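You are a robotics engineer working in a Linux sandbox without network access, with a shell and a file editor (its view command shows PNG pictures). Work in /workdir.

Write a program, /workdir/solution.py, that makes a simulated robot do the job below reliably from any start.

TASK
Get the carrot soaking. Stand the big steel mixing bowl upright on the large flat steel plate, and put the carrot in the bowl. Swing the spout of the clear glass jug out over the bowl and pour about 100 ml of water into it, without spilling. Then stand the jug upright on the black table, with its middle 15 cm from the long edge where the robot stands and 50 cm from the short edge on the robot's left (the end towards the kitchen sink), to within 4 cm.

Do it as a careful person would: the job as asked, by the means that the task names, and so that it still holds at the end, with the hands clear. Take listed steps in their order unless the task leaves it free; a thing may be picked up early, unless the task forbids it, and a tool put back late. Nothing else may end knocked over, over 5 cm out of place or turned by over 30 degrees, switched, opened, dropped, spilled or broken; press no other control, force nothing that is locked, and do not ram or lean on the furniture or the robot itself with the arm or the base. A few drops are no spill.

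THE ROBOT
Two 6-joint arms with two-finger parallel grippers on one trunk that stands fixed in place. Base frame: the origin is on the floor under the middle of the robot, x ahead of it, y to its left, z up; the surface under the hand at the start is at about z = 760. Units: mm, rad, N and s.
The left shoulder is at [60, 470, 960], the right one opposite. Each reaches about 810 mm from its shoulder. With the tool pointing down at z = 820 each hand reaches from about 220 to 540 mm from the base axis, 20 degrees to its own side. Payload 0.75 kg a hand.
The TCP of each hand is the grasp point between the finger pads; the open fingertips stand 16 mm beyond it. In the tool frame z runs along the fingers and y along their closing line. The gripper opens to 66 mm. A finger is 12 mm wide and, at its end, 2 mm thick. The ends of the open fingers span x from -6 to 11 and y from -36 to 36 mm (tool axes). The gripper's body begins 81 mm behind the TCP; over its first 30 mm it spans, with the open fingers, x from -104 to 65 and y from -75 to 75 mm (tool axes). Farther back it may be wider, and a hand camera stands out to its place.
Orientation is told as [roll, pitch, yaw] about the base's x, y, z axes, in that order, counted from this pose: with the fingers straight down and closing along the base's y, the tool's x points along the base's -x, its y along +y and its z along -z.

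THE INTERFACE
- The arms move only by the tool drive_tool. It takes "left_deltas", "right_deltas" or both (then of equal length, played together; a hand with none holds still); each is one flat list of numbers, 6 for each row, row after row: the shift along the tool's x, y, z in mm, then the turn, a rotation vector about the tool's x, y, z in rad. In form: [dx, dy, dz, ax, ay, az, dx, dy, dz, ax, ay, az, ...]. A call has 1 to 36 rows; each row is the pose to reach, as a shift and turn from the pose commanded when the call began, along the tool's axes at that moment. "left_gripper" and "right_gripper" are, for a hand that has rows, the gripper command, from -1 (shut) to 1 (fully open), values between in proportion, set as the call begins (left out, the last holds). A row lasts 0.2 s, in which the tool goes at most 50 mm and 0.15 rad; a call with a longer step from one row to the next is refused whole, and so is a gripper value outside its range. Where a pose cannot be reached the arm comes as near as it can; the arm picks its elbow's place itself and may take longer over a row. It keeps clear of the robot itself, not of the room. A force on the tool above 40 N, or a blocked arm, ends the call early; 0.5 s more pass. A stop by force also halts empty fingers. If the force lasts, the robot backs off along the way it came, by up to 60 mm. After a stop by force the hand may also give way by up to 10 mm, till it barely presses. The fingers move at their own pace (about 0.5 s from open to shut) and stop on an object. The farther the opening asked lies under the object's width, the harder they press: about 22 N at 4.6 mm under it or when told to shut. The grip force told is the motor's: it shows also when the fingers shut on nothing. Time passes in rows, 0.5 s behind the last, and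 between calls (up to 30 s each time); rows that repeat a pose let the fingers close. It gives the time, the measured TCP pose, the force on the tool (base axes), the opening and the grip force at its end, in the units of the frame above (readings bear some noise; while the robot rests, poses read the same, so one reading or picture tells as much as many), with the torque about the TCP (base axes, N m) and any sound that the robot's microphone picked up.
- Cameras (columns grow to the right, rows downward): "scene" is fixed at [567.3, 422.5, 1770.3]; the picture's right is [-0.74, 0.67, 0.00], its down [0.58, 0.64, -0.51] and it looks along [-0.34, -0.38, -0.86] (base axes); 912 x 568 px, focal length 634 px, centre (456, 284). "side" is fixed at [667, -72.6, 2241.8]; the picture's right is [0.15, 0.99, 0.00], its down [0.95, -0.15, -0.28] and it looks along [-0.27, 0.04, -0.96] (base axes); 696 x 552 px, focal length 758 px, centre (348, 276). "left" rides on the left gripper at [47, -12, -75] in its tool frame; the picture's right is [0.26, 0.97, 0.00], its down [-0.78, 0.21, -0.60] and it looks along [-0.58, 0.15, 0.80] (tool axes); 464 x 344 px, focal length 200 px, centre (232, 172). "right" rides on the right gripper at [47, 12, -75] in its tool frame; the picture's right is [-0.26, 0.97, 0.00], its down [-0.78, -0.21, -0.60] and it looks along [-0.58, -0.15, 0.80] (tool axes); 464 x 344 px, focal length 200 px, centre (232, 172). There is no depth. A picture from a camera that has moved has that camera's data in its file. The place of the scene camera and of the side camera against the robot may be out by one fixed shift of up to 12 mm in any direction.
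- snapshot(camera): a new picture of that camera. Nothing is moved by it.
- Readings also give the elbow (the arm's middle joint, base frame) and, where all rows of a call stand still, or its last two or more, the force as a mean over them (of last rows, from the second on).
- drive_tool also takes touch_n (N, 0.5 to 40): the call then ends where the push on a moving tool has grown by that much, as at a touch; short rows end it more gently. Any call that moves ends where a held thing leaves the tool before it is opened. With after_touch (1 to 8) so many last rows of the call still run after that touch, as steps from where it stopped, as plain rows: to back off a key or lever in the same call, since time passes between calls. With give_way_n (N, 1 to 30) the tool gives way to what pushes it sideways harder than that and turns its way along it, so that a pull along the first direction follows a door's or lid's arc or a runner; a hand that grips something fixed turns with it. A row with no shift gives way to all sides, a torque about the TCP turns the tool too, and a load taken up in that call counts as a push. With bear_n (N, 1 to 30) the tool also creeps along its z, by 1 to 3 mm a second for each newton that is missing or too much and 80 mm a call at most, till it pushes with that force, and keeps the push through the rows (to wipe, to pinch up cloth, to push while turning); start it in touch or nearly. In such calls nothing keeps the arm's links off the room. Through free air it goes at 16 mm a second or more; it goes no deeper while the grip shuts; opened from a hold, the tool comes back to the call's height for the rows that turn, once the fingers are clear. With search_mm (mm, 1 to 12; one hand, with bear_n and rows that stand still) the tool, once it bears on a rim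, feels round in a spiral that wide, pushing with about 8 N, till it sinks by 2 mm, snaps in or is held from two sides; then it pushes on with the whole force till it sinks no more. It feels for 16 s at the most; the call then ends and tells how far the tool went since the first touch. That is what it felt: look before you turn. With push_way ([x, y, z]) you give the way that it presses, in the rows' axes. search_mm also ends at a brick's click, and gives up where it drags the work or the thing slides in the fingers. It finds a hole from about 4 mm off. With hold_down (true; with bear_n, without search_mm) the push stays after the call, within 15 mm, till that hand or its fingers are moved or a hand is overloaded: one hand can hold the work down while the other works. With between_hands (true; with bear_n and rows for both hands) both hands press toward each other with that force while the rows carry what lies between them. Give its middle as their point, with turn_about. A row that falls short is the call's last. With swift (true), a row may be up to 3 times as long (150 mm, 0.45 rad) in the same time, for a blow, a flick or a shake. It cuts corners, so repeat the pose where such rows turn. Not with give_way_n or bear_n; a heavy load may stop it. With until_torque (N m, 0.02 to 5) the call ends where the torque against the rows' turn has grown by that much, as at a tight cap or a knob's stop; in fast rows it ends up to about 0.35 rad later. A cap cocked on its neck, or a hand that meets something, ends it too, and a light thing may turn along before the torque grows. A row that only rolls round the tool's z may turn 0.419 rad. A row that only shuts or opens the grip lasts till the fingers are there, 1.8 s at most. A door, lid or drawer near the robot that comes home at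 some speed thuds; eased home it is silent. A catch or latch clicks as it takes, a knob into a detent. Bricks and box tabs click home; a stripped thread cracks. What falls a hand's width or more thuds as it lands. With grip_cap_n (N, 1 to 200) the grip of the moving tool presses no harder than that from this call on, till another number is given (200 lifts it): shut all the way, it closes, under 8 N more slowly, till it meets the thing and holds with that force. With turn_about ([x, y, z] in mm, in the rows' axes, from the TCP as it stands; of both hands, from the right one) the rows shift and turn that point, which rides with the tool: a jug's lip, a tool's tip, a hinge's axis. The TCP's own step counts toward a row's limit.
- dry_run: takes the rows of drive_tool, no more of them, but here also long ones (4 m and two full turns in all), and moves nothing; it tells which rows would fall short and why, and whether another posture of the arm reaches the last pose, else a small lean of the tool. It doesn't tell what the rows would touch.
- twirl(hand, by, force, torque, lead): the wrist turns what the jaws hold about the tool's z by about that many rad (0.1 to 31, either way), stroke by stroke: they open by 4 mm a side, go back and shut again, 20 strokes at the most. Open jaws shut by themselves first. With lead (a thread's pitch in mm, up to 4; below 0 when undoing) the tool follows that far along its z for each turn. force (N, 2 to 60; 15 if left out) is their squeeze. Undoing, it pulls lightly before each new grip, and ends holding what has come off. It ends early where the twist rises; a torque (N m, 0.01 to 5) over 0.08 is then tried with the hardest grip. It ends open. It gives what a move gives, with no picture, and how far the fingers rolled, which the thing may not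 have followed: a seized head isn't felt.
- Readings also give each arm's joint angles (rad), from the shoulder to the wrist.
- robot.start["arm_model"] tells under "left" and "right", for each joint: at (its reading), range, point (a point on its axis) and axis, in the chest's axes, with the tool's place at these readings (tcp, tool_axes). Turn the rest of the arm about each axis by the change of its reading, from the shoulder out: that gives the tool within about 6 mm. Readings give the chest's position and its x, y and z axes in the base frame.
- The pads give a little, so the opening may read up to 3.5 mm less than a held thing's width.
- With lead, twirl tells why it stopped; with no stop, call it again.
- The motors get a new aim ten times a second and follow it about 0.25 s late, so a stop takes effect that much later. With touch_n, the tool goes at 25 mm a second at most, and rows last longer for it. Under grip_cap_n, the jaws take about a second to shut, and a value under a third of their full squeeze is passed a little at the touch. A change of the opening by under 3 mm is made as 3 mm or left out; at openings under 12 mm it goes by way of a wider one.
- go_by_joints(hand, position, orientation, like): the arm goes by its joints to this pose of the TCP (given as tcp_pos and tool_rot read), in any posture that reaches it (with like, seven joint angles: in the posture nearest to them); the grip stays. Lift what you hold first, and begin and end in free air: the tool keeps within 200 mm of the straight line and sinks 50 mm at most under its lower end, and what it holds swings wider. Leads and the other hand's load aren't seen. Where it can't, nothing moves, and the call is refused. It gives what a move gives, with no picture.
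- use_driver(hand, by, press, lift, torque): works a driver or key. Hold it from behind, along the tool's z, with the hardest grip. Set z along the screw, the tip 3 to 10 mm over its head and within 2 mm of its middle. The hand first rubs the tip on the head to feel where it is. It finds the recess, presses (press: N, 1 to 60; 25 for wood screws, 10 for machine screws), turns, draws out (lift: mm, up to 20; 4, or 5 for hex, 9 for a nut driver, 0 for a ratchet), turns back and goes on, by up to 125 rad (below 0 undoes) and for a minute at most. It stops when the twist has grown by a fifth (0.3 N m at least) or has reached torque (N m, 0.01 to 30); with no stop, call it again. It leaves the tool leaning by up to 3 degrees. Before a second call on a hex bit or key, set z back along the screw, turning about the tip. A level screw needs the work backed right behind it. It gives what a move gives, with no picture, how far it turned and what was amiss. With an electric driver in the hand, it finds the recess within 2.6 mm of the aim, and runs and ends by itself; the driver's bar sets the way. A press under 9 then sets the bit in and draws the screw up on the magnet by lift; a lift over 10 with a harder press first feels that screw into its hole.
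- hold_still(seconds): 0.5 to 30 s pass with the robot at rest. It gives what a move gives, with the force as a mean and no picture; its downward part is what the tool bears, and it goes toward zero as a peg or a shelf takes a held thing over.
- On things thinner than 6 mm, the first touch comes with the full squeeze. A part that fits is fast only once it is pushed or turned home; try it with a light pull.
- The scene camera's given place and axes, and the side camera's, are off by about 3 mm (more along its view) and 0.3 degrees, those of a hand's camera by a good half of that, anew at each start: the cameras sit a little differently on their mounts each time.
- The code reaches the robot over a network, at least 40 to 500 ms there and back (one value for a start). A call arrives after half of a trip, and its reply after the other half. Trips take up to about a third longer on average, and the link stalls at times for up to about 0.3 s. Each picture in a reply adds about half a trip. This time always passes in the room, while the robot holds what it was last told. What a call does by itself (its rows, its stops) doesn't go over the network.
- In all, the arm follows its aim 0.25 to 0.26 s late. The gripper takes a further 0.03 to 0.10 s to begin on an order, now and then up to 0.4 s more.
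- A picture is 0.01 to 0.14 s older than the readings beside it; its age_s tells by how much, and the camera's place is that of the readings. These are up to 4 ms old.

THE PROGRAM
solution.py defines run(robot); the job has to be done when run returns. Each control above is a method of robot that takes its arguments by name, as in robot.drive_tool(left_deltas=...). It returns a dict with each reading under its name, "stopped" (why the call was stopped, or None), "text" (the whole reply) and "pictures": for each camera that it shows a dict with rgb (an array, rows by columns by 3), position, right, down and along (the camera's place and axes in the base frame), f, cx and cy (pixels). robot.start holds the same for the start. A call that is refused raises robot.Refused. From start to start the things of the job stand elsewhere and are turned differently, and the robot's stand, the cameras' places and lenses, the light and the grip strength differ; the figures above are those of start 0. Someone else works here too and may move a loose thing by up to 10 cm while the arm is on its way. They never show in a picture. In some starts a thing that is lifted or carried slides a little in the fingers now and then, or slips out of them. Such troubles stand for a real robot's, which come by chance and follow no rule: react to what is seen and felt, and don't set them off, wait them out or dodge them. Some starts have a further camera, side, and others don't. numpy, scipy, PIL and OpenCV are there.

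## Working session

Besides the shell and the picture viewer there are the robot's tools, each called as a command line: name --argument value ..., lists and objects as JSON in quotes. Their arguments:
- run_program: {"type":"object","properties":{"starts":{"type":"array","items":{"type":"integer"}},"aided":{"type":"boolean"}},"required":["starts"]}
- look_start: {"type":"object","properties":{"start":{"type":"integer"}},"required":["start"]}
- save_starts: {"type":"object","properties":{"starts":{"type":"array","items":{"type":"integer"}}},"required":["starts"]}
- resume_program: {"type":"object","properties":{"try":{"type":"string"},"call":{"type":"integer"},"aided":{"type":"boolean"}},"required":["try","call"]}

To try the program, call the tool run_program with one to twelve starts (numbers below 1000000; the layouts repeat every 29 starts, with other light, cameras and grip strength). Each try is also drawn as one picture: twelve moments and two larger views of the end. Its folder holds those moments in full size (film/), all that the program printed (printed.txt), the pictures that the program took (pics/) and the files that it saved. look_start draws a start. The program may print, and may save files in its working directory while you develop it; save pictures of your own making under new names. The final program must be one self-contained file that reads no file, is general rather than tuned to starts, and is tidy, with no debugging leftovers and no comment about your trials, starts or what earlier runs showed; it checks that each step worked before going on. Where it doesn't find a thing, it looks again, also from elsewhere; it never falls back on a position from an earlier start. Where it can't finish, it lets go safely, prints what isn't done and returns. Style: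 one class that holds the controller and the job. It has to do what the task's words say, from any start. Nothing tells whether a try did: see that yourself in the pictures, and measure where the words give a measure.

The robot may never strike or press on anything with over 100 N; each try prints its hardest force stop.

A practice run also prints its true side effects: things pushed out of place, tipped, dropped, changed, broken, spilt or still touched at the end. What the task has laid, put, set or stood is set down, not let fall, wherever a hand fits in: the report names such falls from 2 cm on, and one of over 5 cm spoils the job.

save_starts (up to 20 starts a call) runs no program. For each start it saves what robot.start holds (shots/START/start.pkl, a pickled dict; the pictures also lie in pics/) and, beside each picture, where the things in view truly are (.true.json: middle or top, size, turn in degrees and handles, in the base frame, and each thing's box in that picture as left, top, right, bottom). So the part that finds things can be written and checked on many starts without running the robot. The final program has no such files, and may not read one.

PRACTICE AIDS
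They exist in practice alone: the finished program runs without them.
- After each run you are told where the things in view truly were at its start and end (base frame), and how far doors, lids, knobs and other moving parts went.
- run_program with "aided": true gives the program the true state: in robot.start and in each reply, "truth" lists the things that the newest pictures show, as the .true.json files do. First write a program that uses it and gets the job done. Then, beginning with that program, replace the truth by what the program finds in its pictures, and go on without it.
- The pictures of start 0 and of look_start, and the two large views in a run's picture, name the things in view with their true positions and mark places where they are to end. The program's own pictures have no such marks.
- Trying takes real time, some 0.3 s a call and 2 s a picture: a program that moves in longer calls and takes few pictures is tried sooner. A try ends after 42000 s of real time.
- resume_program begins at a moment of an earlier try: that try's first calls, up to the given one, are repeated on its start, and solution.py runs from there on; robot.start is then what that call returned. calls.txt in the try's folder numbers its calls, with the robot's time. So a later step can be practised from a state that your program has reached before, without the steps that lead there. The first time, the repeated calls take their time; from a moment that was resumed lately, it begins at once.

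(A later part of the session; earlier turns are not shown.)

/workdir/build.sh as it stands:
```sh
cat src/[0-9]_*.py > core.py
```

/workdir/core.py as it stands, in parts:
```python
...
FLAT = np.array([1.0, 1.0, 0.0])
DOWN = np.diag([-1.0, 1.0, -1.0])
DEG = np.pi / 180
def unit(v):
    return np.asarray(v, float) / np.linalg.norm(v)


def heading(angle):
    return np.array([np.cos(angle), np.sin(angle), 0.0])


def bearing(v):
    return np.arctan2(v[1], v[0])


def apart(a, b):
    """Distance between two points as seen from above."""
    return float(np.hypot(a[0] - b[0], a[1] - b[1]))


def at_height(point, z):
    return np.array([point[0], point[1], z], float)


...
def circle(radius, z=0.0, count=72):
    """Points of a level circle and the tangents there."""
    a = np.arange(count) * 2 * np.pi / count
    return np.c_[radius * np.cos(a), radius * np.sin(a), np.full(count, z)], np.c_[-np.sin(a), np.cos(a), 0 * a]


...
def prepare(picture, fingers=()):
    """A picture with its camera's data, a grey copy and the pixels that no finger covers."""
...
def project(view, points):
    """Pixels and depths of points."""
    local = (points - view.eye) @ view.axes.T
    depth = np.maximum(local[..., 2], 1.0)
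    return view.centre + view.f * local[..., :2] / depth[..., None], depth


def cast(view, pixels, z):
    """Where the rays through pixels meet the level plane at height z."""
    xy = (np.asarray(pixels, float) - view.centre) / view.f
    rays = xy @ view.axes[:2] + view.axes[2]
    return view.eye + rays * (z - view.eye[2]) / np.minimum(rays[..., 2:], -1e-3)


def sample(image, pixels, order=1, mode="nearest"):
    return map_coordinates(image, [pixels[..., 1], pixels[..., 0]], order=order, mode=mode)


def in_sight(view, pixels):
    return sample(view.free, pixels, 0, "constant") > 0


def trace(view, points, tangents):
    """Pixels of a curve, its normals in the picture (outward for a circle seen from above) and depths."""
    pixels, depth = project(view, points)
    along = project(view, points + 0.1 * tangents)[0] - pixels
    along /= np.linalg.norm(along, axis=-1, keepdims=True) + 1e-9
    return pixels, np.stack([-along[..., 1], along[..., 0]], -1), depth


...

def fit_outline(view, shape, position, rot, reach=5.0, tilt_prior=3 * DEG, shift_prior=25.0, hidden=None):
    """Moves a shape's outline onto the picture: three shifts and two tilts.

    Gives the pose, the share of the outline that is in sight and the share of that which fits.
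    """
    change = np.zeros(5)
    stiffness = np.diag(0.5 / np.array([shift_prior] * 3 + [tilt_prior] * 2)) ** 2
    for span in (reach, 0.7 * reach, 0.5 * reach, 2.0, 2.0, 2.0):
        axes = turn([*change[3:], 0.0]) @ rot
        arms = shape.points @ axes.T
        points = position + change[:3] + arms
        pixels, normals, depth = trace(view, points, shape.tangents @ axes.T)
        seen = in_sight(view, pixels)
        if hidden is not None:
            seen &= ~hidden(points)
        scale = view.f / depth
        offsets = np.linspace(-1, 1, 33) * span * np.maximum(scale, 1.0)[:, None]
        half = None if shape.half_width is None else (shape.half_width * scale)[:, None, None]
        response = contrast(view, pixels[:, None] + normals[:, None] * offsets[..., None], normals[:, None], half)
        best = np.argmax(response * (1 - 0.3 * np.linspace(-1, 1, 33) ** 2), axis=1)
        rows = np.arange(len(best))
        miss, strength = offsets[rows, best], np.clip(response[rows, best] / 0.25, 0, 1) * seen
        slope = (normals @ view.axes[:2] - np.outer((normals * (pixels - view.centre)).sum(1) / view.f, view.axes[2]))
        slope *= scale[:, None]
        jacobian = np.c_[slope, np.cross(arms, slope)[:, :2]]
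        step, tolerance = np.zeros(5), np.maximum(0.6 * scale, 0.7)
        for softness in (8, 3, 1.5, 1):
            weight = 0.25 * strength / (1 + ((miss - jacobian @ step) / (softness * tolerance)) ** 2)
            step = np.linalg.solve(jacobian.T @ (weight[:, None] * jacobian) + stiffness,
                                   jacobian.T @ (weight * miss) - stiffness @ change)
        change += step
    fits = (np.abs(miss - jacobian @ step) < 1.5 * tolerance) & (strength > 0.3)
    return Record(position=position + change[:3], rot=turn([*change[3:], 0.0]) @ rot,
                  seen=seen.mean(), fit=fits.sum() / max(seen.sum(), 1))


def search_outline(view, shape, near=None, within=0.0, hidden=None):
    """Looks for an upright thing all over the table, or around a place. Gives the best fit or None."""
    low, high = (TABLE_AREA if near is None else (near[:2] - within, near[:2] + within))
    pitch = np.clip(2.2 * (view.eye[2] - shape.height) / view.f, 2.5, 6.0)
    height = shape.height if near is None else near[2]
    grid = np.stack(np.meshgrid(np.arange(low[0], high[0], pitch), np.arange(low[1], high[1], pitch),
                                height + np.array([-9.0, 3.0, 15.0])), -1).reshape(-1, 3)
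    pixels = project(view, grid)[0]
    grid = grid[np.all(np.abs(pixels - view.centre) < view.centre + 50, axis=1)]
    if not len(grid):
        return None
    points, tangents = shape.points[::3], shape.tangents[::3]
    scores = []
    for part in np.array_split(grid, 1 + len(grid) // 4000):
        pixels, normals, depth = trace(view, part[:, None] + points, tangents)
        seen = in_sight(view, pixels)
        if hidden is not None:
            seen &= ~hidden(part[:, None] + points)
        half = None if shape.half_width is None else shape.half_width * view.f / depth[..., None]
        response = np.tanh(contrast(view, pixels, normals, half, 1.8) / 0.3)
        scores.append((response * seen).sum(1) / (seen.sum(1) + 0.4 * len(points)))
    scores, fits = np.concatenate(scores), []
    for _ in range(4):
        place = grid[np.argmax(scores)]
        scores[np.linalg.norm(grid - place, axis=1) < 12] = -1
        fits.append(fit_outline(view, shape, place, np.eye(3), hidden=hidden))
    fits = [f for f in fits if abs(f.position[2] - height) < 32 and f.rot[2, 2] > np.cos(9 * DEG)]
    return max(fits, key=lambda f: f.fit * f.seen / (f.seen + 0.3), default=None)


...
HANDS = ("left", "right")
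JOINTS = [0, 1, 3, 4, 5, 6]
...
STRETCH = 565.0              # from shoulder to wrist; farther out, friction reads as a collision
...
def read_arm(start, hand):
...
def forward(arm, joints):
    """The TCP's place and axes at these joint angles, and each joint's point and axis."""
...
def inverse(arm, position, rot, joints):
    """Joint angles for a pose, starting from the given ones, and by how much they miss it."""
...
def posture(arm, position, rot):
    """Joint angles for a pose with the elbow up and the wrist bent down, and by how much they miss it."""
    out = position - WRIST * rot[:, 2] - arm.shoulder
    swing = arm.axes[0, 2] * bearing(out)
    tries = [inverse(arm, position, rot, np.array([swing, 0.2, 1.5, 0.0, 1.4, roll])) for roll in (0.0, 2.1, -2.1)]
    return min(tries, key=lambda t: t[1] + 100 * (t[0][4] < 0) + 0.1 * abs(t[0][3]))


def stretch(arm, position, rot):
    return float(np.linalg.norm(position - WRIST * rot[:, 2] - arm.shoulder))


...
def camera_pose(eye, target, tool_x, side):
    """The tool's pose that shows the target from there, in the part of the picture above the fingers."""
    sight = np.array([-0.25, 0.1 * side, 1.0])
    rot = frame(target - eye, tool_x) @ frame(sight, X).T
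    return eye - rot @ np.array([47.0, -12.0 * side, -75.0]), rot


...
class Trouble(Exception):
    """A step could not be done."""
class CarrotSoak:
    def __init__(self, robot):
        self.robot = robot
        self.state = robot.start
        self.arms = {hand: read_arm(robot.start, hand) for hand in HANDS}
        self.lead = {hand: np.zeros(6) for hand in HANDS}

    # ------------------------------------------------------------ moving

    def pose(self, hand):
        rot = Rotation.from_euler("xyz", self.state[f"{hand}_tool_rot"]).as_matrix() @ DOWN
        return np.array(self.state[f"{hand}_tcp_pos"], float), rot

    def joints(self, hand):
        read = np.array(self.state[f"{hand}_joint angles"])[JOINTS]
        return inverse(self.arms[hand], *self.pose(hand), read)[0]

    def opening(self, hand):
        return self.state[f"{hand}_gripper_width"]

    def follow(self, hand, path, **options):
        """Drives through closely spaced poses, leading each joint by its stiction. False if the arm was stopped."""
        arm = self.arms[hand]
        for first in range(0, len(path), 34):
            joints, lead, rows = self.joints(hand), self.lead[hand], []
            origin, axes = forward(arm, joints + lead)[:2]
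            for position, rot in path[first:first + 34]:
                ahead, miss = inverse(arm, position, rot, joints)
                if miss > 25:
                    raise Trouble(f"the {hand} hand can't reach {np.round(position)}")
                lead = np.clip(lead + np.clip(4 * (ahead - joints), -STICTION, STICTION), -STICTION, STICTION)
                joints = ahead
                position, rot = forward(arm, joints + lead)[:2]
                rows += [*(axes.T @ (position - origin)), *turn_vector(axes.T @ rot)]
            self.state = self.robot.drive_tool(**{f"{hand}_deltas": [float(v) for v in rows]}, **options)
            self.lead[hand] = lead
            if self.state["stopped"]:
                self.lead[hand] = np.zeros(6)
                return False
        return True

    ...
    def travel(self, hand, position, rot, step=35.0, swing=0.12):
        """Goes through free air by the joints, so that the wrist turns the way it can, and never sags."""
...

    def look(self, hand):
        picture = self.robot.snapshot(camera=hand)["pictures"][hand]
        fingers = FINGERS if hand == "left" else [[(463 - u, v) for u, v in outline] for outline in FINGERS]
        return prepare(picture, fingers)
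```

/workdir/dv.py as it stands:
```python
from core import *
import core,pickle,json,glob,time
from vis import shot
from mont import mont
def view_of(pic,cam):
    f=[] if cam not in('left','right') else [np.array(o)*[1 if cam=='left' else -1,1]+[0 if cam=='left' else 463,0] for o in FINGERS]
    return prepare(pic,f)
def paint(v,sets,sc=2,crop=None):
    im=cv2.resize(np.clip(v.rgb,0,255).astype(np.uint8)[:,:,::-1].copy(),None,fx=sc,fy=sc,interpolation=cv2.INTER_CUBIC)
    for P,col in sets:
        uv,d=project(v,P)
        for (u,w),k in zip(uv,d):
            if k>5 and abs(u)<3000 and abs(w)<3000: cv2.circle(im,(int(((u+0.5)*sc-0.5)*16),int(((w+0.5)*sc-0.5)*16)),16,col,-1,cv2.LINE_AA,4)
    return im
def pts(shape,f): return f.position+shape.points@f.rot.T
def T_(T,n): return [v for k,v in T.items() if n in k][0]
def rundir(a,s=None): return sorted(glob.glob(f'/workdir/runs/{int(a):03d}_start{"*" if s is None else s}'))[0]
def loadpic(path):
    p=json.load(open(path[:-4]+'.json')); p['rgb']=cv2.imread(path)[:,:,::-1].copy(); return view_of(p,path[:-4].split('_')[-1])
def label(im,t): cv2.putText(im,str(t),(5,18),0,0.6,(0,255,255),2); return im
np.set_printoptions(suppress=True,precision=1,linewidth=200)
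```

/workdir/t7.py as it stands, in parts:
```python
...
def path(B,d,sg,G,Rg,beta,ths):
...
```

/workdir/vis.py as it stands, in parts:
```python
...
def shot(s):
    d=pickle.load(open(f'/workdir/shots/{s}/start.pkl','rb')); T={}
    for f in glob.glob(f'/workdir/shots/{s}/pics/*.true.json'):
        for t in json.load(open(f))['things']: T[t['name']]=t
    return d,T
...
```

```bash
cd /workdir && cat > src/2_things.py <<'E'
# ---------------------------------------------------------------- the things

TABLE = 760.0
TABLE_AREA = (np.array([190.0, -720.0]), np.array([560.0, 640.0]))
GOAL_FROM_EDGES = np.array([150.0, -500.0])
WANTED_ML = 100.0


def outline(rings, height, half_width=None, mouth=None):
    points, tangents = zip(*(circle(*ring) for ring in rings))
    return Record(points=np.vstack(points), tangents=np.vstack(tangents), height=height, half_width=half_width,
                  mouth=mouth)


# A thing's place is the middle of what shows best: a steel rim, or the two white rings on the jug's neck.
PLATE = outline([(124.6, 0.0, 72), (113.4, -14.5, 48)], TABLE + 22)
BOWL = outline([(130.2, 0.0, 120)], TABLE + 121)
BOWL_WITH_FLOOR = outline([(130.2, 0.0, 120), (57.3, -118.0, 48)], BOWL.height, mouth=117.0)
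JUG = outline([(47.7, -5.4, 60), (47.8, 5.4, 60)], TABLE + 192, half_width=2.0)
PLATE_THICKNESS = 4.0

# The bowl's inside as (height over its floor, radius).
BOWL_DEPTH = 118.0
BOWL_INSIDE = np.array([(0, 57.3), (10, 72), (25, 86), (50, 102), (80, 114), (118, 121)])

# The jug's wall as (height over the rings, radius), its handle as (distance from the axis, height).
JUG_WALL = np.array([(-192, 50), (-162, 58), (-122, 62), (-77, 56), (-52, 50), (-24, 45), (28, 50), (34, 60)])
JUG_HULL = np.vstack([circle(np.interp(z, *JUG_WALL.T), z, 24)[0] for z in np.linspace(-192, 34, 24)])
JUG_HANDLE = CubicSpline(np.arange(6), [(58, 6), (70, 7), (89, -2), (103, -20), (109, -42), (107, -67)])(
    np.linspace(0, 4, 24))
JUG_LIP = np.array([58.0, 0.0, 34.0])

# The carrot as (distance from where it is gripped towards its thick end, radius).
CARROT_LENGTH = 167.0
CARROT_GRIP = 62.0
CARROT_BODY = np.array([(58, 16), (30, 16), (0, 14), (-50, 9), (-102, 3)])

# What the left hand's fingers cover in its camera's picture, open and shut; the right hand mirrors it.
OPEN_FINGERS = [[(0, 124), (170, 107), (171, 136), (72, 305), (20, 344), (0, 344)],
                [(288, 136), (304, 137), (410, 203), (464, 220), (464, 344), (328, 344), (316, 300)]]
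SHUT_FINGERS = [[(0, 344), (60, 240), (62, 180), (100, 148), (160, 146), (226, 120), (245, 122), (270, 158),
                 (330, 190), (400, 195), (428, 235), (424, 290), (464, 344)]]


E
python3 - <<'E'
s=open('/workdir/src/3_vision.py').read()
s=s.replace('''        seen = in_sight(view, pixels)
        if hidden is not None:
            seen &= ~hidden(points)
        scale''','''        seen = in_sight(view, pixels)
        if shape.mouth:
            seen &= (shape.points[:, 2] == 0) | (off_axis(view, points, position + change[:3]) < shape.mouth)
        scale''')
s=s.replace('''        if hidden is not None:
            seen &= ~hidden(part[:, None] + points)
''','').replace(", hidden=None","").replace(", hidden=hidden","")
s=s.replace('''def trace(view''','''def off_axis(view, points, middle):
    """How far from the middle of a level circle the sight lines to points pass through its plane."""
    crossing = cast(view, project(view, points)[0], middle[2])
    return np.linalg.norm(crossing - middle, axis=-1)


def hide(view, points, margin=3):
    """The view without what the hull of these points covers."""
    free = view.free.copy()
    hull = cv2.convexHull(np.int32(np.clip(project(view, points)[0], -2000, 2000)))
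    cv2.fillPoly(free, [hull], 0)
    cv2.polylines(free, [hull], True, 0, 2 * margin)
    return Record(**{**vars(view), "free": free})


def trace(view''')
s=s.replace('''            step = np.linalg.solve(jacobian.T @ (weight[:, None] * jacobian) + stiffness,
                                   jacobian.T @ (weight * miss) - stiffness @ change)''','''            normal = jacobian.T @ (weight[:, None] * jacobian) + stiffness
            step = np.linalg.solve(normal, jacobian.T @ (weight * miss) - stiffness @ change)''')
s=s.replace('''                  seen=seen.mean(), fit=fits.sum() / max(seen.sum(), 1))''','''                  spread=0.25 * np.linalg.inv(normal), seen=seen.mean(), fit=fits.sum() / max(seen.sum(), 1))''')
s=s.replace("Gives the pose, the share of the outline","Gives the pose with its covariance, the share of the outline").replace("np.cos(9 * DEG)","np.cos(11 * DEG)")
s+='''def orange(view):
    """The pixels that have a carrot's colour."""
    hue, saturation, value = cv2.split(cv2.cvtColor(cv2.GaussianBlur(view.rgb, (0, 0), 0.7), cv2.COLOR_RGB2HSV))
    return np.uint8((hue > 4) & (hue < 32) & (saturation > 0.48) & (value > 95))


def find_carrot(view, z=TABLE + 14):
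    """The orange patch of a carrot's build: where to grip it, the way to its thick end, and if it shows whole."""
    mask = cv2.morphologyEx(orange(view), cv2.MORPH_CLOSE, np.ones((3, 3), np.uint8)) & view.free
    count, labels = cv2.connectedComponents(mask)
    border, found = cv2.dilate(1 - view.free, np.ones((3, 3), np.uint8)) > 0, []
    for label in range(1, count):
        rows, columns = np.nonzero(labels == label)
        if len(rows) < 60:
            continue
        points = cast(view, np.c_[columns, rows], z)
        areas = project(view, points)[1] ** 3 / (view.f ** 2 * (view.eye[2] - z))
        middle = areas @ points / areas.sum()
        way = np.linalg.eigh(np.cov(points.T, aweights=areas))[1][:, 2]
        along = (points - middle) @ way
        if along.max() > -along.min():
            way, along = -way, -along
        length = np.ptp(along)
        on_table = np.all(middle[:2] > TABLE_AREA[0]) and np.all(middle[:2] < TABLE_AREA[1])
        if on_table and 50 < length < 215 and 10 < areas.sum() / length < 38:
            whole = length > 135 and not border[rows, columns].any()
            grip = middle + way * ((along.max() + along.min() + CARROT_LENGTH) / 2 - CARROT_GRIP)
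            found.append(Record(position=grip if whole else middle, way=way, whole=whole, area=areas.sum(),
                                length=length))
    return max(found, key=lambda carrot: carrot.area, default=None)


def handle_scores(view, jug):
    """For each whole degree of bearing, how much the picture shows the jug's handle there."""
    out = np.stack([heading(a * DEG) for a in range(360)])[:, None] @ jug.rot.T
    across = np.cross(jug.rot[:, 2], out)
    line = jug.position + out * JUG_HANDLE[:, :1] + JUG_HANDLE[:, 1:] * jug.rot[:, 2]
    pixels = [project(view, line + offset * across)[0] for offset in (-10.0, -5.0, 5.0, 10.0)]
    a, b, c, d = (sample(view.grey, p) for p in pixels)
    seen = in_sight(view, pixels[0]) & in_sight(view, pixels[3])
    one, other = (np.tanh(4 * (inner - outer) / (0.5 * (inner + outer) + 25)) for inner, outer in ((b, a), (c, d)))
    band = np.minimum(one, other).clip(0) + 0.25 * (np.abs(one) + np.abs(other))
    return gaussian_filter1d((band * seen).sum(1) / (seen.sum(1) + 5), 1.5, mode="wrap")


'''
open('/workdir/src/3_vision.py','w').write(s)
s=open('/workdir/src/5_ctl.py').read()
s=s[:s.index("    def look(self")]
a=s.index("    def __init__"); b=s.index("    def opening")
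s=s[:a]+'''    def __init__(self, robot):
        self.robot = robot
        self.state = robot.start
        self.read_arms = {hand: read_arm(robot.start, hand) for hand in HANDS}
        self.arms = {hand: read_arm(robot.start, hand) for hand in HANDS}
        self.doubt = {hand: offset_prior(self.arms[hand]) for hand in HANDS}
        self.lead = {hand: np.zeros(6) for hand in HANDS}
        self.held = {}

    # ------------------------------------------------------------ moving

    def read_pose(self, hand):
        rot = Rotation.from_euler("xyz", self.state[f"{hand}_tool_rot"]).as_matrix() @ DOWN
        return np.array(self.state[f"{hand}_tcp_pos"], float), rot

    def joints(self, hand):
        read = np.array(self.state[f"{hand}_joint angles"])[JOINTS]
        return inverse(self.read_arms[hand], *self.read_pose(hand), read)[0]

    def pose(self, hand):
        """Where the tool is, with the joints' offsets that the pictures have shown so far."""
        return forward(self.arms[hand], self.joints(hand))[:2]

'''+s[b:]
s=s.replace("origin, axes = forward(arm, joints + lead)[:2]","origin, axes = forward(self.read_arms[hand], joints + lead)[:2]").replace("position, rot = forward(arm, joints + lead)[:2]","position, rot = forward(self.read_arms[hand], joints + lead)[:2]")
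s+='''    def look(self, hand):
        picture = dict(self.robot.snapshot(camera=hand)["pictures"][hand])
        (read, read_rot), (true, true_rot) = self.read_pose(hand), self.pose(hand)
        fix = true_rot @ read_rot.T
        picture["position"] = true + fix @ (np.array(picture["position"]) - read)
        for axis in ("right", "down", "along"):
            picture[axis] = fix @ picture[axis]
        fingers = OPEN_FINGERS if self.opening(hand) > 55 else SHUT_FINGERS
        return prepare(picture, [[(u if hand == "left" else 463 - u, v) for u, v in finger] for finger in fingers])

    def level(self, hand, view, fit, height):
        """Learns the joints' offsets from a thing that stands upright at a known height, and corrects view and fit."""
        if fit.fit < 0.8 or fit.seen < 0.45:
            return
        arm, joints = self.arms[hand], self.joints(hand)
        before, before_rot, points, axes = forward(arm, joints)
        effect = np.vstack([np.cross(axes, fit.position - points)[:, 2], axes.T[:2]])
        error = np.r_[height - fit.position[2], np.cross(fit.rot[:, 2], Z)[:2]]
        spread = effect @ self.doubt[hand] @ effect.T + 4 * fit.spread[2:, 2:] + np.diag([3, 0.6 * DEG, 0.6 * DEG]) ** 2
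        if error @ np.linalg.solve(spread, error) > 25:
            return
        gain = self.doubt[hand] @ effect.T @ np.linalg.inv(spread)
        self.doubt[hand] = self.doubt[hand] - gain @ effect @ self.doubt[hand]
        arm.at = arm.at - gain @ error
        after, after_rot = forward(arm, joints)[:2]
        fix = after_rot @ before_rot.T
        view.eye, view.axes = after + fix @ (view.eye - before), view.axes @ fix.T
        fit.position, fit.rot = after + fix @ (fit.position - before), fix @ fit.rot

    def hover(self, hand, spot, height, tool_x=-X):
        """Brings the camera over a spot, or as near to that as the arm reaches with ease."""
        arm = self.arms[hand]
        home = unit((arm.shoulder - spot) * FLAT)
        for back in range(0, 400, 10):
            eye = at_height(spot + back * home, max(height - 0.3 * back, 1120.0))
            pose = camera_pose(eye, spot, tool_x, 1 if hand == "left" else -1)
            if stretch(arm, *pose) < STRETCH - 15 and posture(arm, *pose)[1] < 20:
                return self.travel(hand, *pose)
        raise Trouble(f"the {hand} camera can't get over {np.round(spot)}")

    def watch(self, hand, spot, bearings, away, height):
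        """Brings the camera to one side of a spot, leaving the room above it to the other hand."""
        arm = self.arms[hand]
        for angle in bearings:
            pose = camera_pose(at_height(spot + away * heading(angle * DEG), height), spot, -heading(angle * DEG),
                               1 if hand == "left" else -1)
            if stretch(arm, *pose) < STRETCH - 10 and posture(arm, *pose)[1] < 1:
                break
        self.travel(hand, *pose)

    def park(self, hand):
        self.travel(hand, np.array([300.0, 480.0 if hand == "left" else -440.0, 1130.0]), DOWN)

    def spots(self, hand, guess):
        """Where to look for a thing: where it was last seen, then along the table within this hand's reach."""
        sweep = [np.array([350.0, y, TABLE]) for y in ((80, 330, -100, 500) if hand == "left" else (-200, -450, 30, -620))]
        return sweep if guess is None else [guess] + sorted(sweep, key=lambda spot: apart(spot, guess))

    def locate(self, hand, shape, name, guess, height):
        """Finds a standing thing and measures it from above."""
        for spot in self.spots(hand, guess):
            for _ in range(3):
                self.hover(hand, at_height(spot, shape.height), height)
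                view = self.look(hand)
                fit = search_outline(view, shape)
                if fit is None or fit.fit < 0.7 or fit.seen < 0.15:
                    break
                if fit.seen > 0.55 and apart(fit.position, spot) < 70:
                    if shape is BOWL:
                        fit = fit_outline(view, BOWL_WITH_FLOOR, fit.position, fit.rot)
                    on_plate = shape is BOWL and self.plate is not None and apart(fit.position, self.plate) < 80
                    self.level(hand, view, fit, shape.height + PLATE_THICKNESS * on_plate)
                    return view, fit
                spot = fit.position
        raise Trouble(f"I don't find the {name}")

'''
s=s.replace("        self.held = {}\n","        self.held = {}\n        self.plate = self.bowl = self.jug = self.goal = None\n")
open('/workdir/src/5_ctl.py','w').write(s)
s=open('/workdir/src/4_arm.py').read()
s=s.replace('''def stretch(arm''','''def offset_prior(arm):
    """Covariance of the joints' offsets: they turn the tool by some degrees but shift the TCP only a little."""
    tcp, _, points, axes = forward(arm, arm.at)
    to_joints = np.linalg.inv(np.vstack([np.cross(axes, tcp - points).T, axes.T]))
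    return to_joints @ np.diag([4, 4, 7] + [2.5 * DEG] * 3) ** 2 @ to_joints.T + np.eye(6) * (0.2 * DEG) ** 2


def stretch(arm''')
open('/workdir/src/4_arm.py','w').write(s)
E
sed -i 's/for o in FINGERS/for o in OPEN_FINGERS/' dv.py; sh build.sh
cat > solution.py <<'E'
import sys; sys.path.insert(0,'/workdir')
from core import *
import pickle
def run(robot):
    c=CarrotSoak(robot); log=[]
    def rec(tag,h,v,f=None): log.append(dict(tag=tag,h=h,v=v,f=f,truth=c.state.get('truth'),pose=c.pose(h)))
    v,f=c.locate('left',PLATE,'plate',None,1140); c.plate=f.position; rec('plate','left',v,f)
    v,f=c.locate('left',JUG,'jug',c.plate+220*Y,1200); c.jug=f; rec('jug','left',v,f)
    a=np.argmax(handle_scores(v,f))*DEG; c.hover('left',f.position,1170,heading(a-122*DEG)); v=c.look('left'); f=search_outline(v,JUG,f.position,40); c.level('left',v,f,JUG.height); rec('jug2','left',v,f)
    c.hover('left',np.array([260,800,760.]),1120); rec('corner','left',c.look('left'))
    c.hover('left',np.array([260,800,760.]),1120,X); rec('corner2','left',c.look('left'))
    c.park('left')
    v,f=c.locate('right',BOWL,'bowl',None,1190); rec('bowl','right',v,f)
    c.hover('right',np.array([350,-450,760.]),1140); rec('carrot','right',c.look('right'))
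    c.grip('right',0); print(c.state['right_grasp_force'])
    pickle.dump(log,open('log.pkl','wb'))
E
cat > t14.py <<'E'
from dv import *
for s in range(40):
    d,T=shot(s); t=T_(T,'carrot'); o=''
    for cam in ('right','scene'):
        v=view_of(d['pictures'][cam],cam); c=find_carrot(v)
        o+=' | '+('None' if c is None else '%s %s yaw %.0f L%.0f A%.0f'%(c.whole,(c.position-t['centre'])[:2],(bearing(c.way)/DEG-t['yaw']+90)%360-90,c.length,c.area))
    print(s,o)
E
python3 t14.py
```

```text
0  | False [ 0.3 21.3] yaw -8 L135 A3506 | False [ -0.6 -11.2] yaw -3 L85 A1427
1  | True [ 44.  -38.6] yaw 7 L152 A4250 | True [  6.3 -16.1] yaw -4 L160 A4283
2  | True [ -9.1 -27.6] yaw 0 L170 A4913 | None
3  | None | False [24.7 -0.6] yaw 2 L160 A3875
4  | True [13.4 -3.1] yaw -8 L170 A5052 | True [33.2 -6.9] yaw -4 L159 A4706
5  | True [10.   9.6] yaw 2 L165 A4300 | True [ 18.5 -16.7] yaw 188 L160 A3652
6  | False [-47.5 -12.2] yaw -6 L91 A2778 | True [-23.9  -2.1] yaw 2 L183 A4637
7  | True [-7.7 12.4] yaw -3 L159 A3788 | True [-4.5 27.7] yaw 5 L156 A4493
8  | False [-24.8  15.5] yaw -0 L133 A2989 | False [2.7 0.6] yaw 2 L124 A2816
9  | True [-11.4  -2.5] yaw -1 L175 A4209 | True [  0.2 -54.6] yaw -5 L147 A3881
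10  | True [ 10.5 -10.3] yaw -4 L181 A4267 | True [ 18.2 -18.4] yaw -5 L179 A4984
11  | True [30.1  6.5] yaw -6 L164 A3746 | True [38.9  5.4] yaw 0 L153 A3499
12  | True [ 30.5 -17.8] yaw -6 L144 A4125 | True [13.2 23.4] yaw 3 L158 A4126
13  | None | True [  7.6 -32.4] yaw -2 L152 A4044
14  | True [-31.8  16.9] yaw -0 L161 A4292 | False [18.1 -9.7] yaw 193 L106 A2218
15  | True [22.2 28.6] yaw -5 L156 A4167 | None
16  | False [-45.3  10.9] yaw -12 L92 A1772 | False [-31.2 -18.1] yaw 166 L54 A762
17  | True [ 14.5 -32.2] yaw 0 L167 A4483 | True [ 14.6 -18.8] yaw -3 L162 A4261
18  | True [-3.7  4.8] yaw 1 L165 A4375 | False [40.3 -8.2] yaw 193 L128 A2298
19  | True [-8.5 10.3] yaw 1 L159 A3638 | True [-2.2 25.8] yaw 5 L143 A3965
20  | False [-11.1  -5.7] yaw -3 L153 A4256 | True [ 38.9 -17.4] yaw -5 L144 A4843
21  | False [-18.7  11.5] yaw -8 L130 A3050 | False [32.  8.] yaw 3 L110 A3386
22  | False [-8.2 -4.6] yaw 5 L165 A4426 | False [-51.  -31.2] yaw 199 L58 A998
23  | True [-18.6   5.9] yaw -1 L160 A4044 | None
24  | True [ 2.8 14.5] yaw -2 L170 A4713 | True [23.9 -4.4] yaw 1 L153 A3365
25  | None | True [-9.7 11.1] yaw 6 L166 A5086
26  | False [-31.9  22.6] yaw 4 L130 A3527 | True [-21.7 -10.9] yaw 1 L198 A4577
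27  | False [ 3.5 -9.4] yaw 1 L178 A4830 | True [0.6 9.9] yaw 178 L151 A3317
28  | True [35.8 -7.7] yaw -6 L174 A5421 | False [32.   3.9] yaw 2 L129 A4480
29  | False [-2.9 17.1] yaw -8 L121 A2698 | True [ 8.3 28.6] yaw 2 L158 A4457
30  | True [ 47.3 -39.9] yaw 7 L150 A4264 | True [  2.4 -16.5] yaw -4 L164 A4389
31  | False [ -4.6 -32.4] yaw -4 L104 A3479 | False [42.7  1.2] yaw 194 L101 A1643
32  | False [-45.9 -21.7] yaw -5 L63 A1305 | True [25.7 12.7] yaw -2 L164 A2124
33  | True [17.6  1.2] yaw -7 L170 A4757 | True [29.2 16.7] yaw -4 L159 A4669
34  | True [9.2 8.6] yaw 2 L164 A4183 | True [-20.7  39.8] yaw 8 L155 A3654
35  | False [-36.3  -7.5] yaw -3 L123 A3842 | True [-14.8  -8.9] yaw 5 L182 A2974
36  | True [-11.3  10.8] yaw -2 L168 A4152 | False [-3.3 24.5] yaw 3 L128 A3558
37  | False [-28.9   5.8] yaw -0 L124 A2598 | False [7.8 0. ] yaw 2 L127 A3104
38  | True [-13.4  -4. ] yaw -1 L179 A4359 | True [  8.3 -31.3] yaw -4 L137 A3877
39  | True [ 3.8 -9.2] yaw -4 L187 A4924 | True [16.3 -7.6] yaw -6 L179 A5350
```

run_program --starts '[10,18,2,4,6,27,25,3]' --aided true

```text
start 10: the program ran to its end; ended at 40 s after 18 calls; force stops 0; side effects: none; picture: runs/015_start10/film.png
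truly, at the start (base frame, mm): steel mixing bowl middle [360.0, -200.0, 822.0], turned 90.0 degrees; large steel plate middle [370.0, 70.0, 772.0], turned 90.0 degrees; carrot middle [365.0, -512.0, 776.0], turned -48.0 degrees; glass jug middle [386.0, 285.0, 873.0], turned -180.0 degrees; black glass table top [350.0, -100.0, 760.0], turned 90.0 degrees; big burner knob middle [510.0, -197.0, 843.0], turned to 0.0 degrees (shut 0.0, open 160.0); banana leaf middle [659.0, -197.0, 950.0], its own corners [[721.0, -299.0, 954.0], [702.0, -86.0, 955.0], [598.0, -95.0, 959.0], [616.0, -308.0, 958.0]], 100% lying open; small burner knob middle [510.0, 163.0, 843.0], turned to 0.0 degrees (shut 0.0, open 160.0); white plate middle [685.0, -197.0, 944.0], turned 90.0 degrees; steel spoon middle [734.0, -272.0, 953.0], turned 92.0 degrees; batter tub middle [555.0, -475.0, 813.0], turned 90.0 degrees
truly, at the end (base frame, mm): steel mixing bowl middle [360.0, -200.0, 822.0], turned 90.0 degrees; large steel plate middle [370.0, 70.0, 772.0], turned 90.0 degrees; carrot middle [365.0, -512.0, 776.0], turned -48.0 degrees; glass jug middle [386.0, 285.0, 873.0], turned -180.0 degrees; black glass table top [350.0, -100.0, 760.0], turned 90.0 degrees; batter tub middle [555.0, -475.0, 813.0], turned 90.0 degrees; cauliflower middle [330.0, 615.0, 826.0], turned 90.0 degrees; big burner knob middle [510.0, -197.0, 843.0], turned to 0.0 degrees (shut 0.0, open 160.0); idli dish middle [545.0, -625.0, 778.0], turned 90.0 degrees; idli pot lid middle [578.0, 470.0, 909.0], turned 90.0 degrees; banana leaf middle [659.0, -197.0, 950.0], its own corners [[721.0, -299.0, 954.0], [702.0, -86.0, 955.0], [598.0, -95.0, 959.0], [616.0, -308.0, 958.0]], 100% lying open; canister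 lid middle [560.0, -750.0, 832.0], turned 90.0 degrees; white plate middle [685.0, -197.0, 944.0], turned 90.0 degrees; steel spoon middle [734.0, -272.0, 953.0], turned 92.0 degrees; beetroot piece middle [700.0, -480.0, 773.0], turned -178.0 degrees; idli pot middle [578.0, 470.0, 821.0], turned 118.0 degrees
truly, parts that move: big burner knob turns from 0 (shut) to 160 (open) degrees: 0 at the start, 0 to 0 on the way, 0 at the end; small burner knob turns from 0 (shut) to 160 (open) degrees: 0 at the start, 0 to 0 on the way, 0 at the end
23.2

start 18: the program ran to its end; ended at 38 s after 18 calls; force stops 0; side effects: none; picture: runs/015_start18/film.png
truly, at the start (base frame, mm): steel mixing bowl middle [362.0, -259.0, 822.0], turned -88.0 degrees; large steel plate middle [393.0, 24.0, 772.0], turned 174.0 degrees; carrot middle [304.0, -465.0, 776.0], turned 161.0 degrees; glass jug middle [386.0, 235.0, 873.0], turned -180.0 degrees; black glass table top [350.0, -150.0, 760.0], turned 90.0 degrees; small burner knob middle [510.0, 113.0, 843.0], turned to 0.0 degrees (shut 0.0, open 160.0); big burner knob middle [510.0, -247.0, 843.0], turned to 0.0 degrees (shut 0.0, open 160.0); banana leaf middle [659.0, -247.0, 950.0], its own corners [[721.0, -349.0, 954.0], [702.0, -136.0, 955.0], [598.0, -145.0, 959.0], [616.0, -358.0, 958.0]], 100% lying open; white plate middle [685.0, -247.0, 944.0], turned 90.0 degrees
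truly, at the end (base frame, mm): steel mixing bowl middle [362.0, -259.0, 822.0], turned -88.0 degrees; large steel plate middle [393.0, 24.0, 772.0], turned 174.0 degrees; carrot middle [304.0, -465.0, 776.0], turned 161.0 degrees; glass jug middle [386.0, 235.0, 873.0], turned -180.0 degrees; black glass table top [350.0, -150.0, 760.0], turned 90.0 degrees; batter tub middle [555.0, -525.0, 813.0], turned 90.0 degrees; big burner knob middle [510.0, -247.0, 843.0], turned to 0.0 degrees (shut 0.0, open 160.0); cauliflower middle [330.0, 565.0, 826.0], turned 90.0 degrees; banana leaf middle [659.0, -247.0, 950.0], its own corners [[721.0, -349.0, 954.0], [702.0, -136.0, 955.0], [598.0, -145.0, 959.0], [616.0, -358.0, 958.0]], 100% lying open; idli pot lid middle [578.0, 420.0, 909.0], turned 90.0 degrees; white plate middle [685.0, -247.0, 944.0], turned 90.0 degrees; idli dish middle [545.0, -675.0, 778.0], turned 90.0 degrees; idli pot middle [578.0, 420.0, 821.0], turned 118.0 degrees; beetroot middle [300.0, 730.0, 793.0], turned 110.0 degrees; canister lid middle [560.0, -800.0, 832.0], turned 90.0 degrees
truly, parts that move: small burner knob turns from 0 (shut) to 160 (open) degrees: 0 at the start, 0 to 0 on the way, 0 at the end; big burner knob turns from 0 (shut) to 160 (open) degrees: 0 at the start, 0 to 0 on the way, 0 at the end
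25.4

start 2: the program ran to its end; ended at 41 s after 20 calls; force stops 0; side effects: none; picture: runs/015_start2/film.png
truly, at the start (base frame, mm): steel mixing bowl middle [360.0, -250.0, 822.0], turned 90.0 degrees; large steel plate middle [370.0, 20.0, 772.0], turned 90.0 degrees; carrot middle [378.0, -468.0, 776.0], turned 165.0 degrees; glass jug middle [290.0, 224.0, 873.0], turned -3.0 degrees; black glass table top [350.0, -150.0, 760.0], turned 90.0 degrees; big burner knob middle [510.0, -247.0, 843.0], turned to 0.0 degrees (shut 0.0, open 160.0); banana leaf middle [659.0, -247.0, 950.0], its own corners [[721.0, -349.0, 954.0], [702.0, -136.0, 955.0], [598.0, -145.0, 959.0], [616.0, -358.0, 958.0]], 100% lying open; small burner knob middle [510.0, 113.0, 843.0], turned to 0.0 degrees (shut 0.0, open 160.0); white plate middle [685.0, -247.0, 944.0], turned 90.0 degrees; steel spoon middle [734.0, -321.0, 953.0], turned 92.0 degrees; batter tub middle [555.0, -525.0, 813.0], turned 90.0 degrees; beetroot idli middle [714.0, -76.0, 910.0]
truly, at the end (base frame, mm): steel mixing bowl middle [360.0, -250.0, 822.0], turned 90.0 degrees; large steel plate middle [370.0, 20.0, 772.0], turned 90.0 degrees; carrot middle [378.0, -468.0, 776.0], turned 165.0 degrees; glass jug middle [290.0, 224.0, 873.0], turned -3.0 degrees; black glass table top [350.0, -150.0, 760.0], turned 90.0 degrees; batter tub middle [555.0, -525.0, 813.0], turned 90.0 degrees; big burner knob middle [510.0, -247.0, 843.0], turned to 0.0 degrees (shut 0.0, open 160.0); cauliflower middle [330.0, 565.0, 826.0], turned 90.0 degrees; banana leaf middle [659.0, -247.0, 950.0], its own corners [[721.0, -349.0, 954.0], [702.0, -136.0, 955.0], [598.0, -145.0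, 959.0], [616.0, -358.0, 958.0]], 100% lying open; idli pot lid middle [578.0, 420.0, 909.0], turned 90.0 degrees; white plate middle [685.0, -247.0, 944.0], turned 90.0 degrees; idli dish middle [545.0, -675.0, 778.0], turned 90.0 degrees; steel spoon middle [734.0, -321.0, 953.0], turned 92.0 degrees; beetroot piece middle [701.0, -530.0, 773.0], turned -178.0 degrees; idli pot middle [578.0, 420.0, 821.0], turned 118.0 degrees; beetroot middle [300.0, 730.0, 793.0], turned 110.0 degrees
truly, parts that move: big burner knob turns from 0 (shut) to 160 (open) degrees: 0 at the start, 0 to 0 on the way, 0 at the end; small burner knob turns from 0 (shut) to 160 (open) degrees: 0 at the start, 0 to 0 on the way, 0 at the end
25.5

start 4: the program ran to its end; ended at 43 s after 20 calls; force stops 0; side effects: none; picture: runs/015_start4/film.png
truly, at the start (base frame, mm): steel mixing bowl middle [360.0, -223.0, 822.0], turned 4.0 degrees; large steel plate middle [390.0, 79.0, 772.0], turned -83.0 degrees; carrot middle [280.0, -470.0, 776.0], turned -1.0 degrees; glass jug middle [302.0, 338.0, 873.0], turned -79.0 degrees; black glass table top [350.0, -100.0, 760.0], turned 90.0 degrees; big burner knob middle [510.0, -197.0, 843.0], turned to 0.0 degrees (shut 0.0, open 160.0); small burner knob middle [510.0, 163.0, 843.0], turned to 0.0 degrees (shut 0.0, open 160.0); banana leaf middle [659.0, -197.0, 950.0], its own corners [[721.0, -299.0, 954.0], [702.0, -86.0, 955.0], [598.0, -95.0, 959.0], [616.0, -308.0, 958.0]], 100% lying open; white plate middle [685.0, -197.0, 944.0], turned 90.0 degrees
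truly, at the end (base frame, mm): steel mixing bowl middle [360.0, -223.0, 822.0], turned 4.0 degrees; large steel plate middle [390.0, 79.0, 772.0], turned -83.0 degrees; carrot middle [280.0, -470.0, 776.0], turned -1.0 degrees; glass jug middle [302.0, 338.0, 873.0], turned -79.0 degrees; black glass table top [350.0, -100.0, 760.0], turned 90.0 degrees; batter tub middle [555.0, -475.0, 813.0], turned 90.0 degrees; cauliflower middle [330.0, 615.0, 826.0], turned 90.0 degrees; big burner knob middle [510.0, -197.0, 843.0], turned to 0.0 degrees (shut 0.0, open 160.0); idli dish middle [545.0, -625.0, 778.0], turned 90.0 degrees; idli pot lid middle [578.0, 470.0, 909.0], turned 90.0 degrees; banana leaf middle [659.0, -197.0, 950.0], its own corners [[721.0, -299.0, 954.0], [702.0, -86.0, 955.0], [598.0, -95.0, 959.0], [616.0, -308.0, 958.0]], 100% lying open; white plate middle [685.0, -197.0, 944.0], turned 90.0 degrees; steel spoon middle [734.0, -271.0, 953.0], turned 92.0 degrees; idli pot middle [578.0, 470.0, 821.0], turned 118.0 degrees
truly, parts that move: big burner knob turns from 0 (shut) to 160 (open) degrees: 0 at the start, 0 to 0 on the way, 0 at the end; small burner knob turns from 0 (shut) to 160 (open) degrees: 0 at the start, 0 to 0 on the way, 0 at the end
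24.8

start 6: the program ran to its end; ended at 40 s after 18 calls; force stops 0; side effects: none; picture: runs/015_start6/film.png
truly, at the start (base frame, mm): steel mixing bowl middle [323.0, -169.0, 822.0], turned 84.0 degrees; large steel plate middle [363.0, 176.0, 772.0], turned 178.0 degrees; carrot middle [338.0, -375.0, 776.0], turned -158.0 degrees; glass jug middle [290.0, 398.0, 873.0], turned 8.0 degrees; black glass table top [350.0, 0.0, 760.0], turned 90.0 degrees; big burner knob middle [510.0, -97.0, 843.0], turned to 0.0 degrees (shut 0.0, open 160.0); small burner knob middle [510.0, 263.0, 843.0], turned to 0.0 degrees (shut 0.0, open 160.0); banana leaf middle [659.0, -97.0, 950.0], its own corners [[721.0, -199.0, 954.0], [702.0, 14.0, 955.0], [598.0, 5.0, 959.0], [616.0, -208.0, 958.0]], 100% lying open; white plate middle [685.0, -97.0, 944.0], turned 90.0 degrees
truly, at the end (base frame, mm): steel mixing bowl middle [323.0, -169.0, 822.0], turned 84.0 degrees; large steel plate middle [363.0, 176.0, 772.0], turned 178.0 degrees; carrot middle [338.0, -375.0, 776.0], turned -158.0 degrees; glass jug middle [290.0, 398.0, 873.0], turned 8.0 degrees; black glass table top [350.0, 0.0, 760.0], turned 90.0 degrees; batter tub middle [555.0, -375.0, 813.0], turned 90.0 degrees; idli dish middle [545.0, -525.0, 778.0], turned 90.0 degrees; steel canister middle [560.0, -650.0, 797.0], turned 90.0 degrees; idli pot lid middle [578.0, 570.0, 909.0], turned 90.0 degrees; mixer cord middle [451.0, -719.0, 769.0]; cauliflower middle [330.0, 715.0, 826.0], turned 90.0 degrees; small burner knob middle [510.0, 263.0, 843.0], turned to 0.0 degrees (shut 0.0, open 160.0); mixer plug middle [305.0, -790.0, 794.0], turned 90.0 degrees; mixer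 jar lid middle [550.0, -798.0, 857.0], turned 90.0 degrees; steel dish middle [695.0, -542.0, 779.0], turned 90.0 degrees; idli pot middle [578.0, 570.0, 821.0], turned 118.0 degrees
truly, parts that move: big burner knob turns from 0 (shut) to 160 (open) degrees: 0 at the start, 0 to 0 on the way, 0 at the end; small burner knob turns from 0 (shut) to 160 (open) degrees: 0 at the start, 0 to 0 on the way, 0 at the end
22.3

start 27: the program ran to its end; ended at 35 s after 18 calls; force stops 0; side effects: none; picture: runs/015_start27/film.png
truly, at the start (base frame, mm): steel mixing bowl middle [410.0, -200.0, 822.0], turned 90.0 degrees; large steel plate middle [420.0, 70.0, 772.0], turned 90.0 degrees; carrot middle [378.0, -489.0, 776.0], turned -113.0 degrees; glass jug middle [341.0, 331.0, 873.0], turned 101.0 degrees; black glass table top [400.0, -100.0, 760.0], turned 90.0 degrees; small burner knob middle [560.0, 163.0, 843.0], turned to 0.0 degrees (shut 0.0, open 160.0); big burner knob middle [560.0, -197.0, 843.0], turned to 0.0 degrees (shut 0.0, open 160.0); banana leaf middle [709.0, -197.0, 950.0], its own corners [[771.0, -299.0, 954.0], [752.0, -86.0, 955.0], [648.0, -95.0, 959.0], [666.0, -308.0, 958.0]], 100% lying open
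truly, at the end (base frame, mm): steel mixing bowl middle [410.0, -200.0, 822.0], turned 90.0 degrees; large steel plate middle [420.0, 70.0, 772.0], turned 90.0 degrees; carrot middle [378.0, -489.0, 776.0], turned -113.0 degrees; glass jug middle [341.0, 331.0, 873.0], turned 101.0 degrees; black glass table top [400.0, -100.0, 760.0], turned 90.0 degrees; batter tub middle [605.0, -475.0, 813.0], turned 90.0 degrees; cauliflower middle [380.0, 615.0, 826.0], turned 90.0 degrees; big burner knob middle [560.0, -197.0, 843.0], turned to 0.0 degrees (shut 0.0, open 160.0); idli dish middle [595.0, -625.0, 778.0], turned 90.0 degrees; idli pot lid middle [628.0, 470.0, 909.0], turned 90.0 degrees; banana leaf middle [709.0, -197.0, 950.0], its own corners [[771.0, -299.0, 954.0], [752.0, -86.0, 955.0], [648.0, -95.0, 959.0], [666.0, -308.0, 958.0]], 100% lying open; canister lid middle [610.0, -750.0, 832.0], turned 90.0 degrees
truly, parts that move: small burner knob turns from 0 (shut) to 160 (open) degrees: 0 at the start, 0 to 0 on the way, 0 at the end; big burner knob turns from 0 (shut) to 160 (open) degrees: 0 at the start, 0 to 0 on the way, 0 at the end
21.9

start 25: the program ran to its end; ended at 35 s after 16 calls; force stops 0; side effects: none; picture: runs/015_start25/film.png
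truly, at the start (base frame, mm): steel mixing bowl middle [330.0, -173.0, 822.0], turned 78.0 degrees; large steel plate middle [370.0, 120.0, 772.0], turned 90.0 degrees; carrot middle [390.0, -432.0, 776.0], turned 171.0 degrees; glass jug middle [307.0, 384.0, 873.0], turned -83.0 degrees; black glass table top [350.0, -50.0, 760.0], turned 90.0 degrees; small burner knob middle [510.0, 213.0, 843.0], turned to 0.0 degrees (shut 0.0, open 160.0); big burner knob middle [510.0, -147.0, 843.0], turned to 0.0 degrees (shut 0.0, open 160.0); banana leaf middle [659.0, -147.0, 950.0], its own corners [[721.0, -249.0, 954.0], [702.0, -36.0, 955.0], [598.0, -45.0, 959.0], [616.0, -258.0, 958.0]], 100% lying open
truly, at the end (base frame, mm): steel mixing bowl middle [330.0, -173.0, 822.0], turned 78.0 degrees; large steel plate middle [370.0, 120.0, 772.0], turned 90.0 degrees; carrot middle [390.0, -432.0, 776.0], turned 171.0 degrees; glass jug middle [307.0, 384.0, 873.0], turned -83.0 degrees; black glass table top [350.0, -50.0, 760.0], turned 90.0 degrees; batter tub middle [555.0, -425.0, 813.0], turned 90.0 degrees; idli dish middle [545.0, -575.0, 778.0], turned 90.0 degrees; cauliflower middle [330.0, 665.0, 826.0], turned 90.0 degrees; idli pot lid middle [578.0, 520.0, 909.0], turned 90.0 degrees; canister lid middle [560.0, -700.0, 832.0], turned 90.0 degrees; big burner knob middle [510.0, -147.0, 843.0], turned to 0.0 degrees (shut 0.0, open 160.0); steel canister middle [560.0, -700.0, 797.0], turned 90.0 degrees; banana leaf middle [659.0, -147.0, 950.0], its own corners [[721.0, -249.0, 954.0], [702.0, -36.0, 955.0], [598.0, -45.0, 959.0], [616.0, -258.0, 958.0]], 100% lying open; beetroot piece middle [701.0, -430.0, 773.0], turned -178.0 degrees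; idli pot middle [578.0, 520.0, 821.0], turned 118.0 degrees; mixer cord middle [452.0, -768.0, 769.0]
truly, parts that move: small burner knob turns from 0 (shut) to 160 (open) degrees: 0 at the start, 0 to 0 on the way, 0 at the end; big burner knob turns from 0 (shut) to 160 (open) degrees: 0 at the start, 0 to 0 on the way, 0 at the end
20.1

start 3: the program ran to its end; ended at 39 s after 22 calls; force stops 0; side effects: none; picture: runs/015_start3/film.png
truly, at the start (base frame, mm): steel mixing bowl middle [410.0, -200.0, 822.0], turned 90.0 degrees; large steel plate middle [420.0, 70.0, 772.0], turned 90.0 degrees; carrot middle [441.0, -410.0, 776.0], turned 33.0 degrees; glass jug middle [436.0, 285.0, 873.0], turned -180.0 degrees; black glass table top [400.0, -100.0, 760.0], turned 90.0 degrees; small burner knob middle [560.0, 163.0, 843.0], turned to 0.0 degrees (shut 0.0, open 160.0); big burner knob middle [560.0, -197.0, 843.0], turned to 0.0 degrees (shut 0.0, open 160.0)
truly, at the end (base frame, mm): steel mixing bowl middle [410.0, -200.0, 822.0], turned 90.0 degrees; large steel plate middle [420.0, 70.0, 772.0], turned 90.0 degrees; carrot middle [441.0, -410.0, 776.0], turned 33.0 degrees; glass jug middle [436.0, 285.0, 873.0], turned -180.0 degrees; black glass table top [400.0, -100.0, 760.0], turned 90.0 degrees; batter tub middle [605.0, -475.0, 813.0], turned 90.0 degrees; cauliflower middle [380.0, 615.0, 826.0], turned 90.0 degrees; big burner knob middle [560.0, -197.0, 843.0], turned to 0.0 degrees (shut 0.0, open 160.0); idli dish middle [595.0, -625.0, 778.0], turned 90.0 degrees; idli pot lid middle [628.0, 470.0, 909.0], turned 90.0 degrees; banana leaf middle [709.0, -197.0, 950.0], its own corners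 [[771.0, -299.0, 954.0], [752.0, -86.0, 955.0], [648.0, -95.0, 959.0], [666.0, -308.0, 958.0]], 100% lying open; canister lid middle [610.0, -750.0, 832.0], turned 90.0 degrees
truly, parts that move: small burner knob turns from 0 (shut) to 160 (open) degrees: 0 at the start, 0 to 0 on the way, 0 at the end; big burner knob turns from 0 (shut) to 160 (open) degrees: 0 at the start, 0 to 0 on the way, 0 at the end
26.0
```

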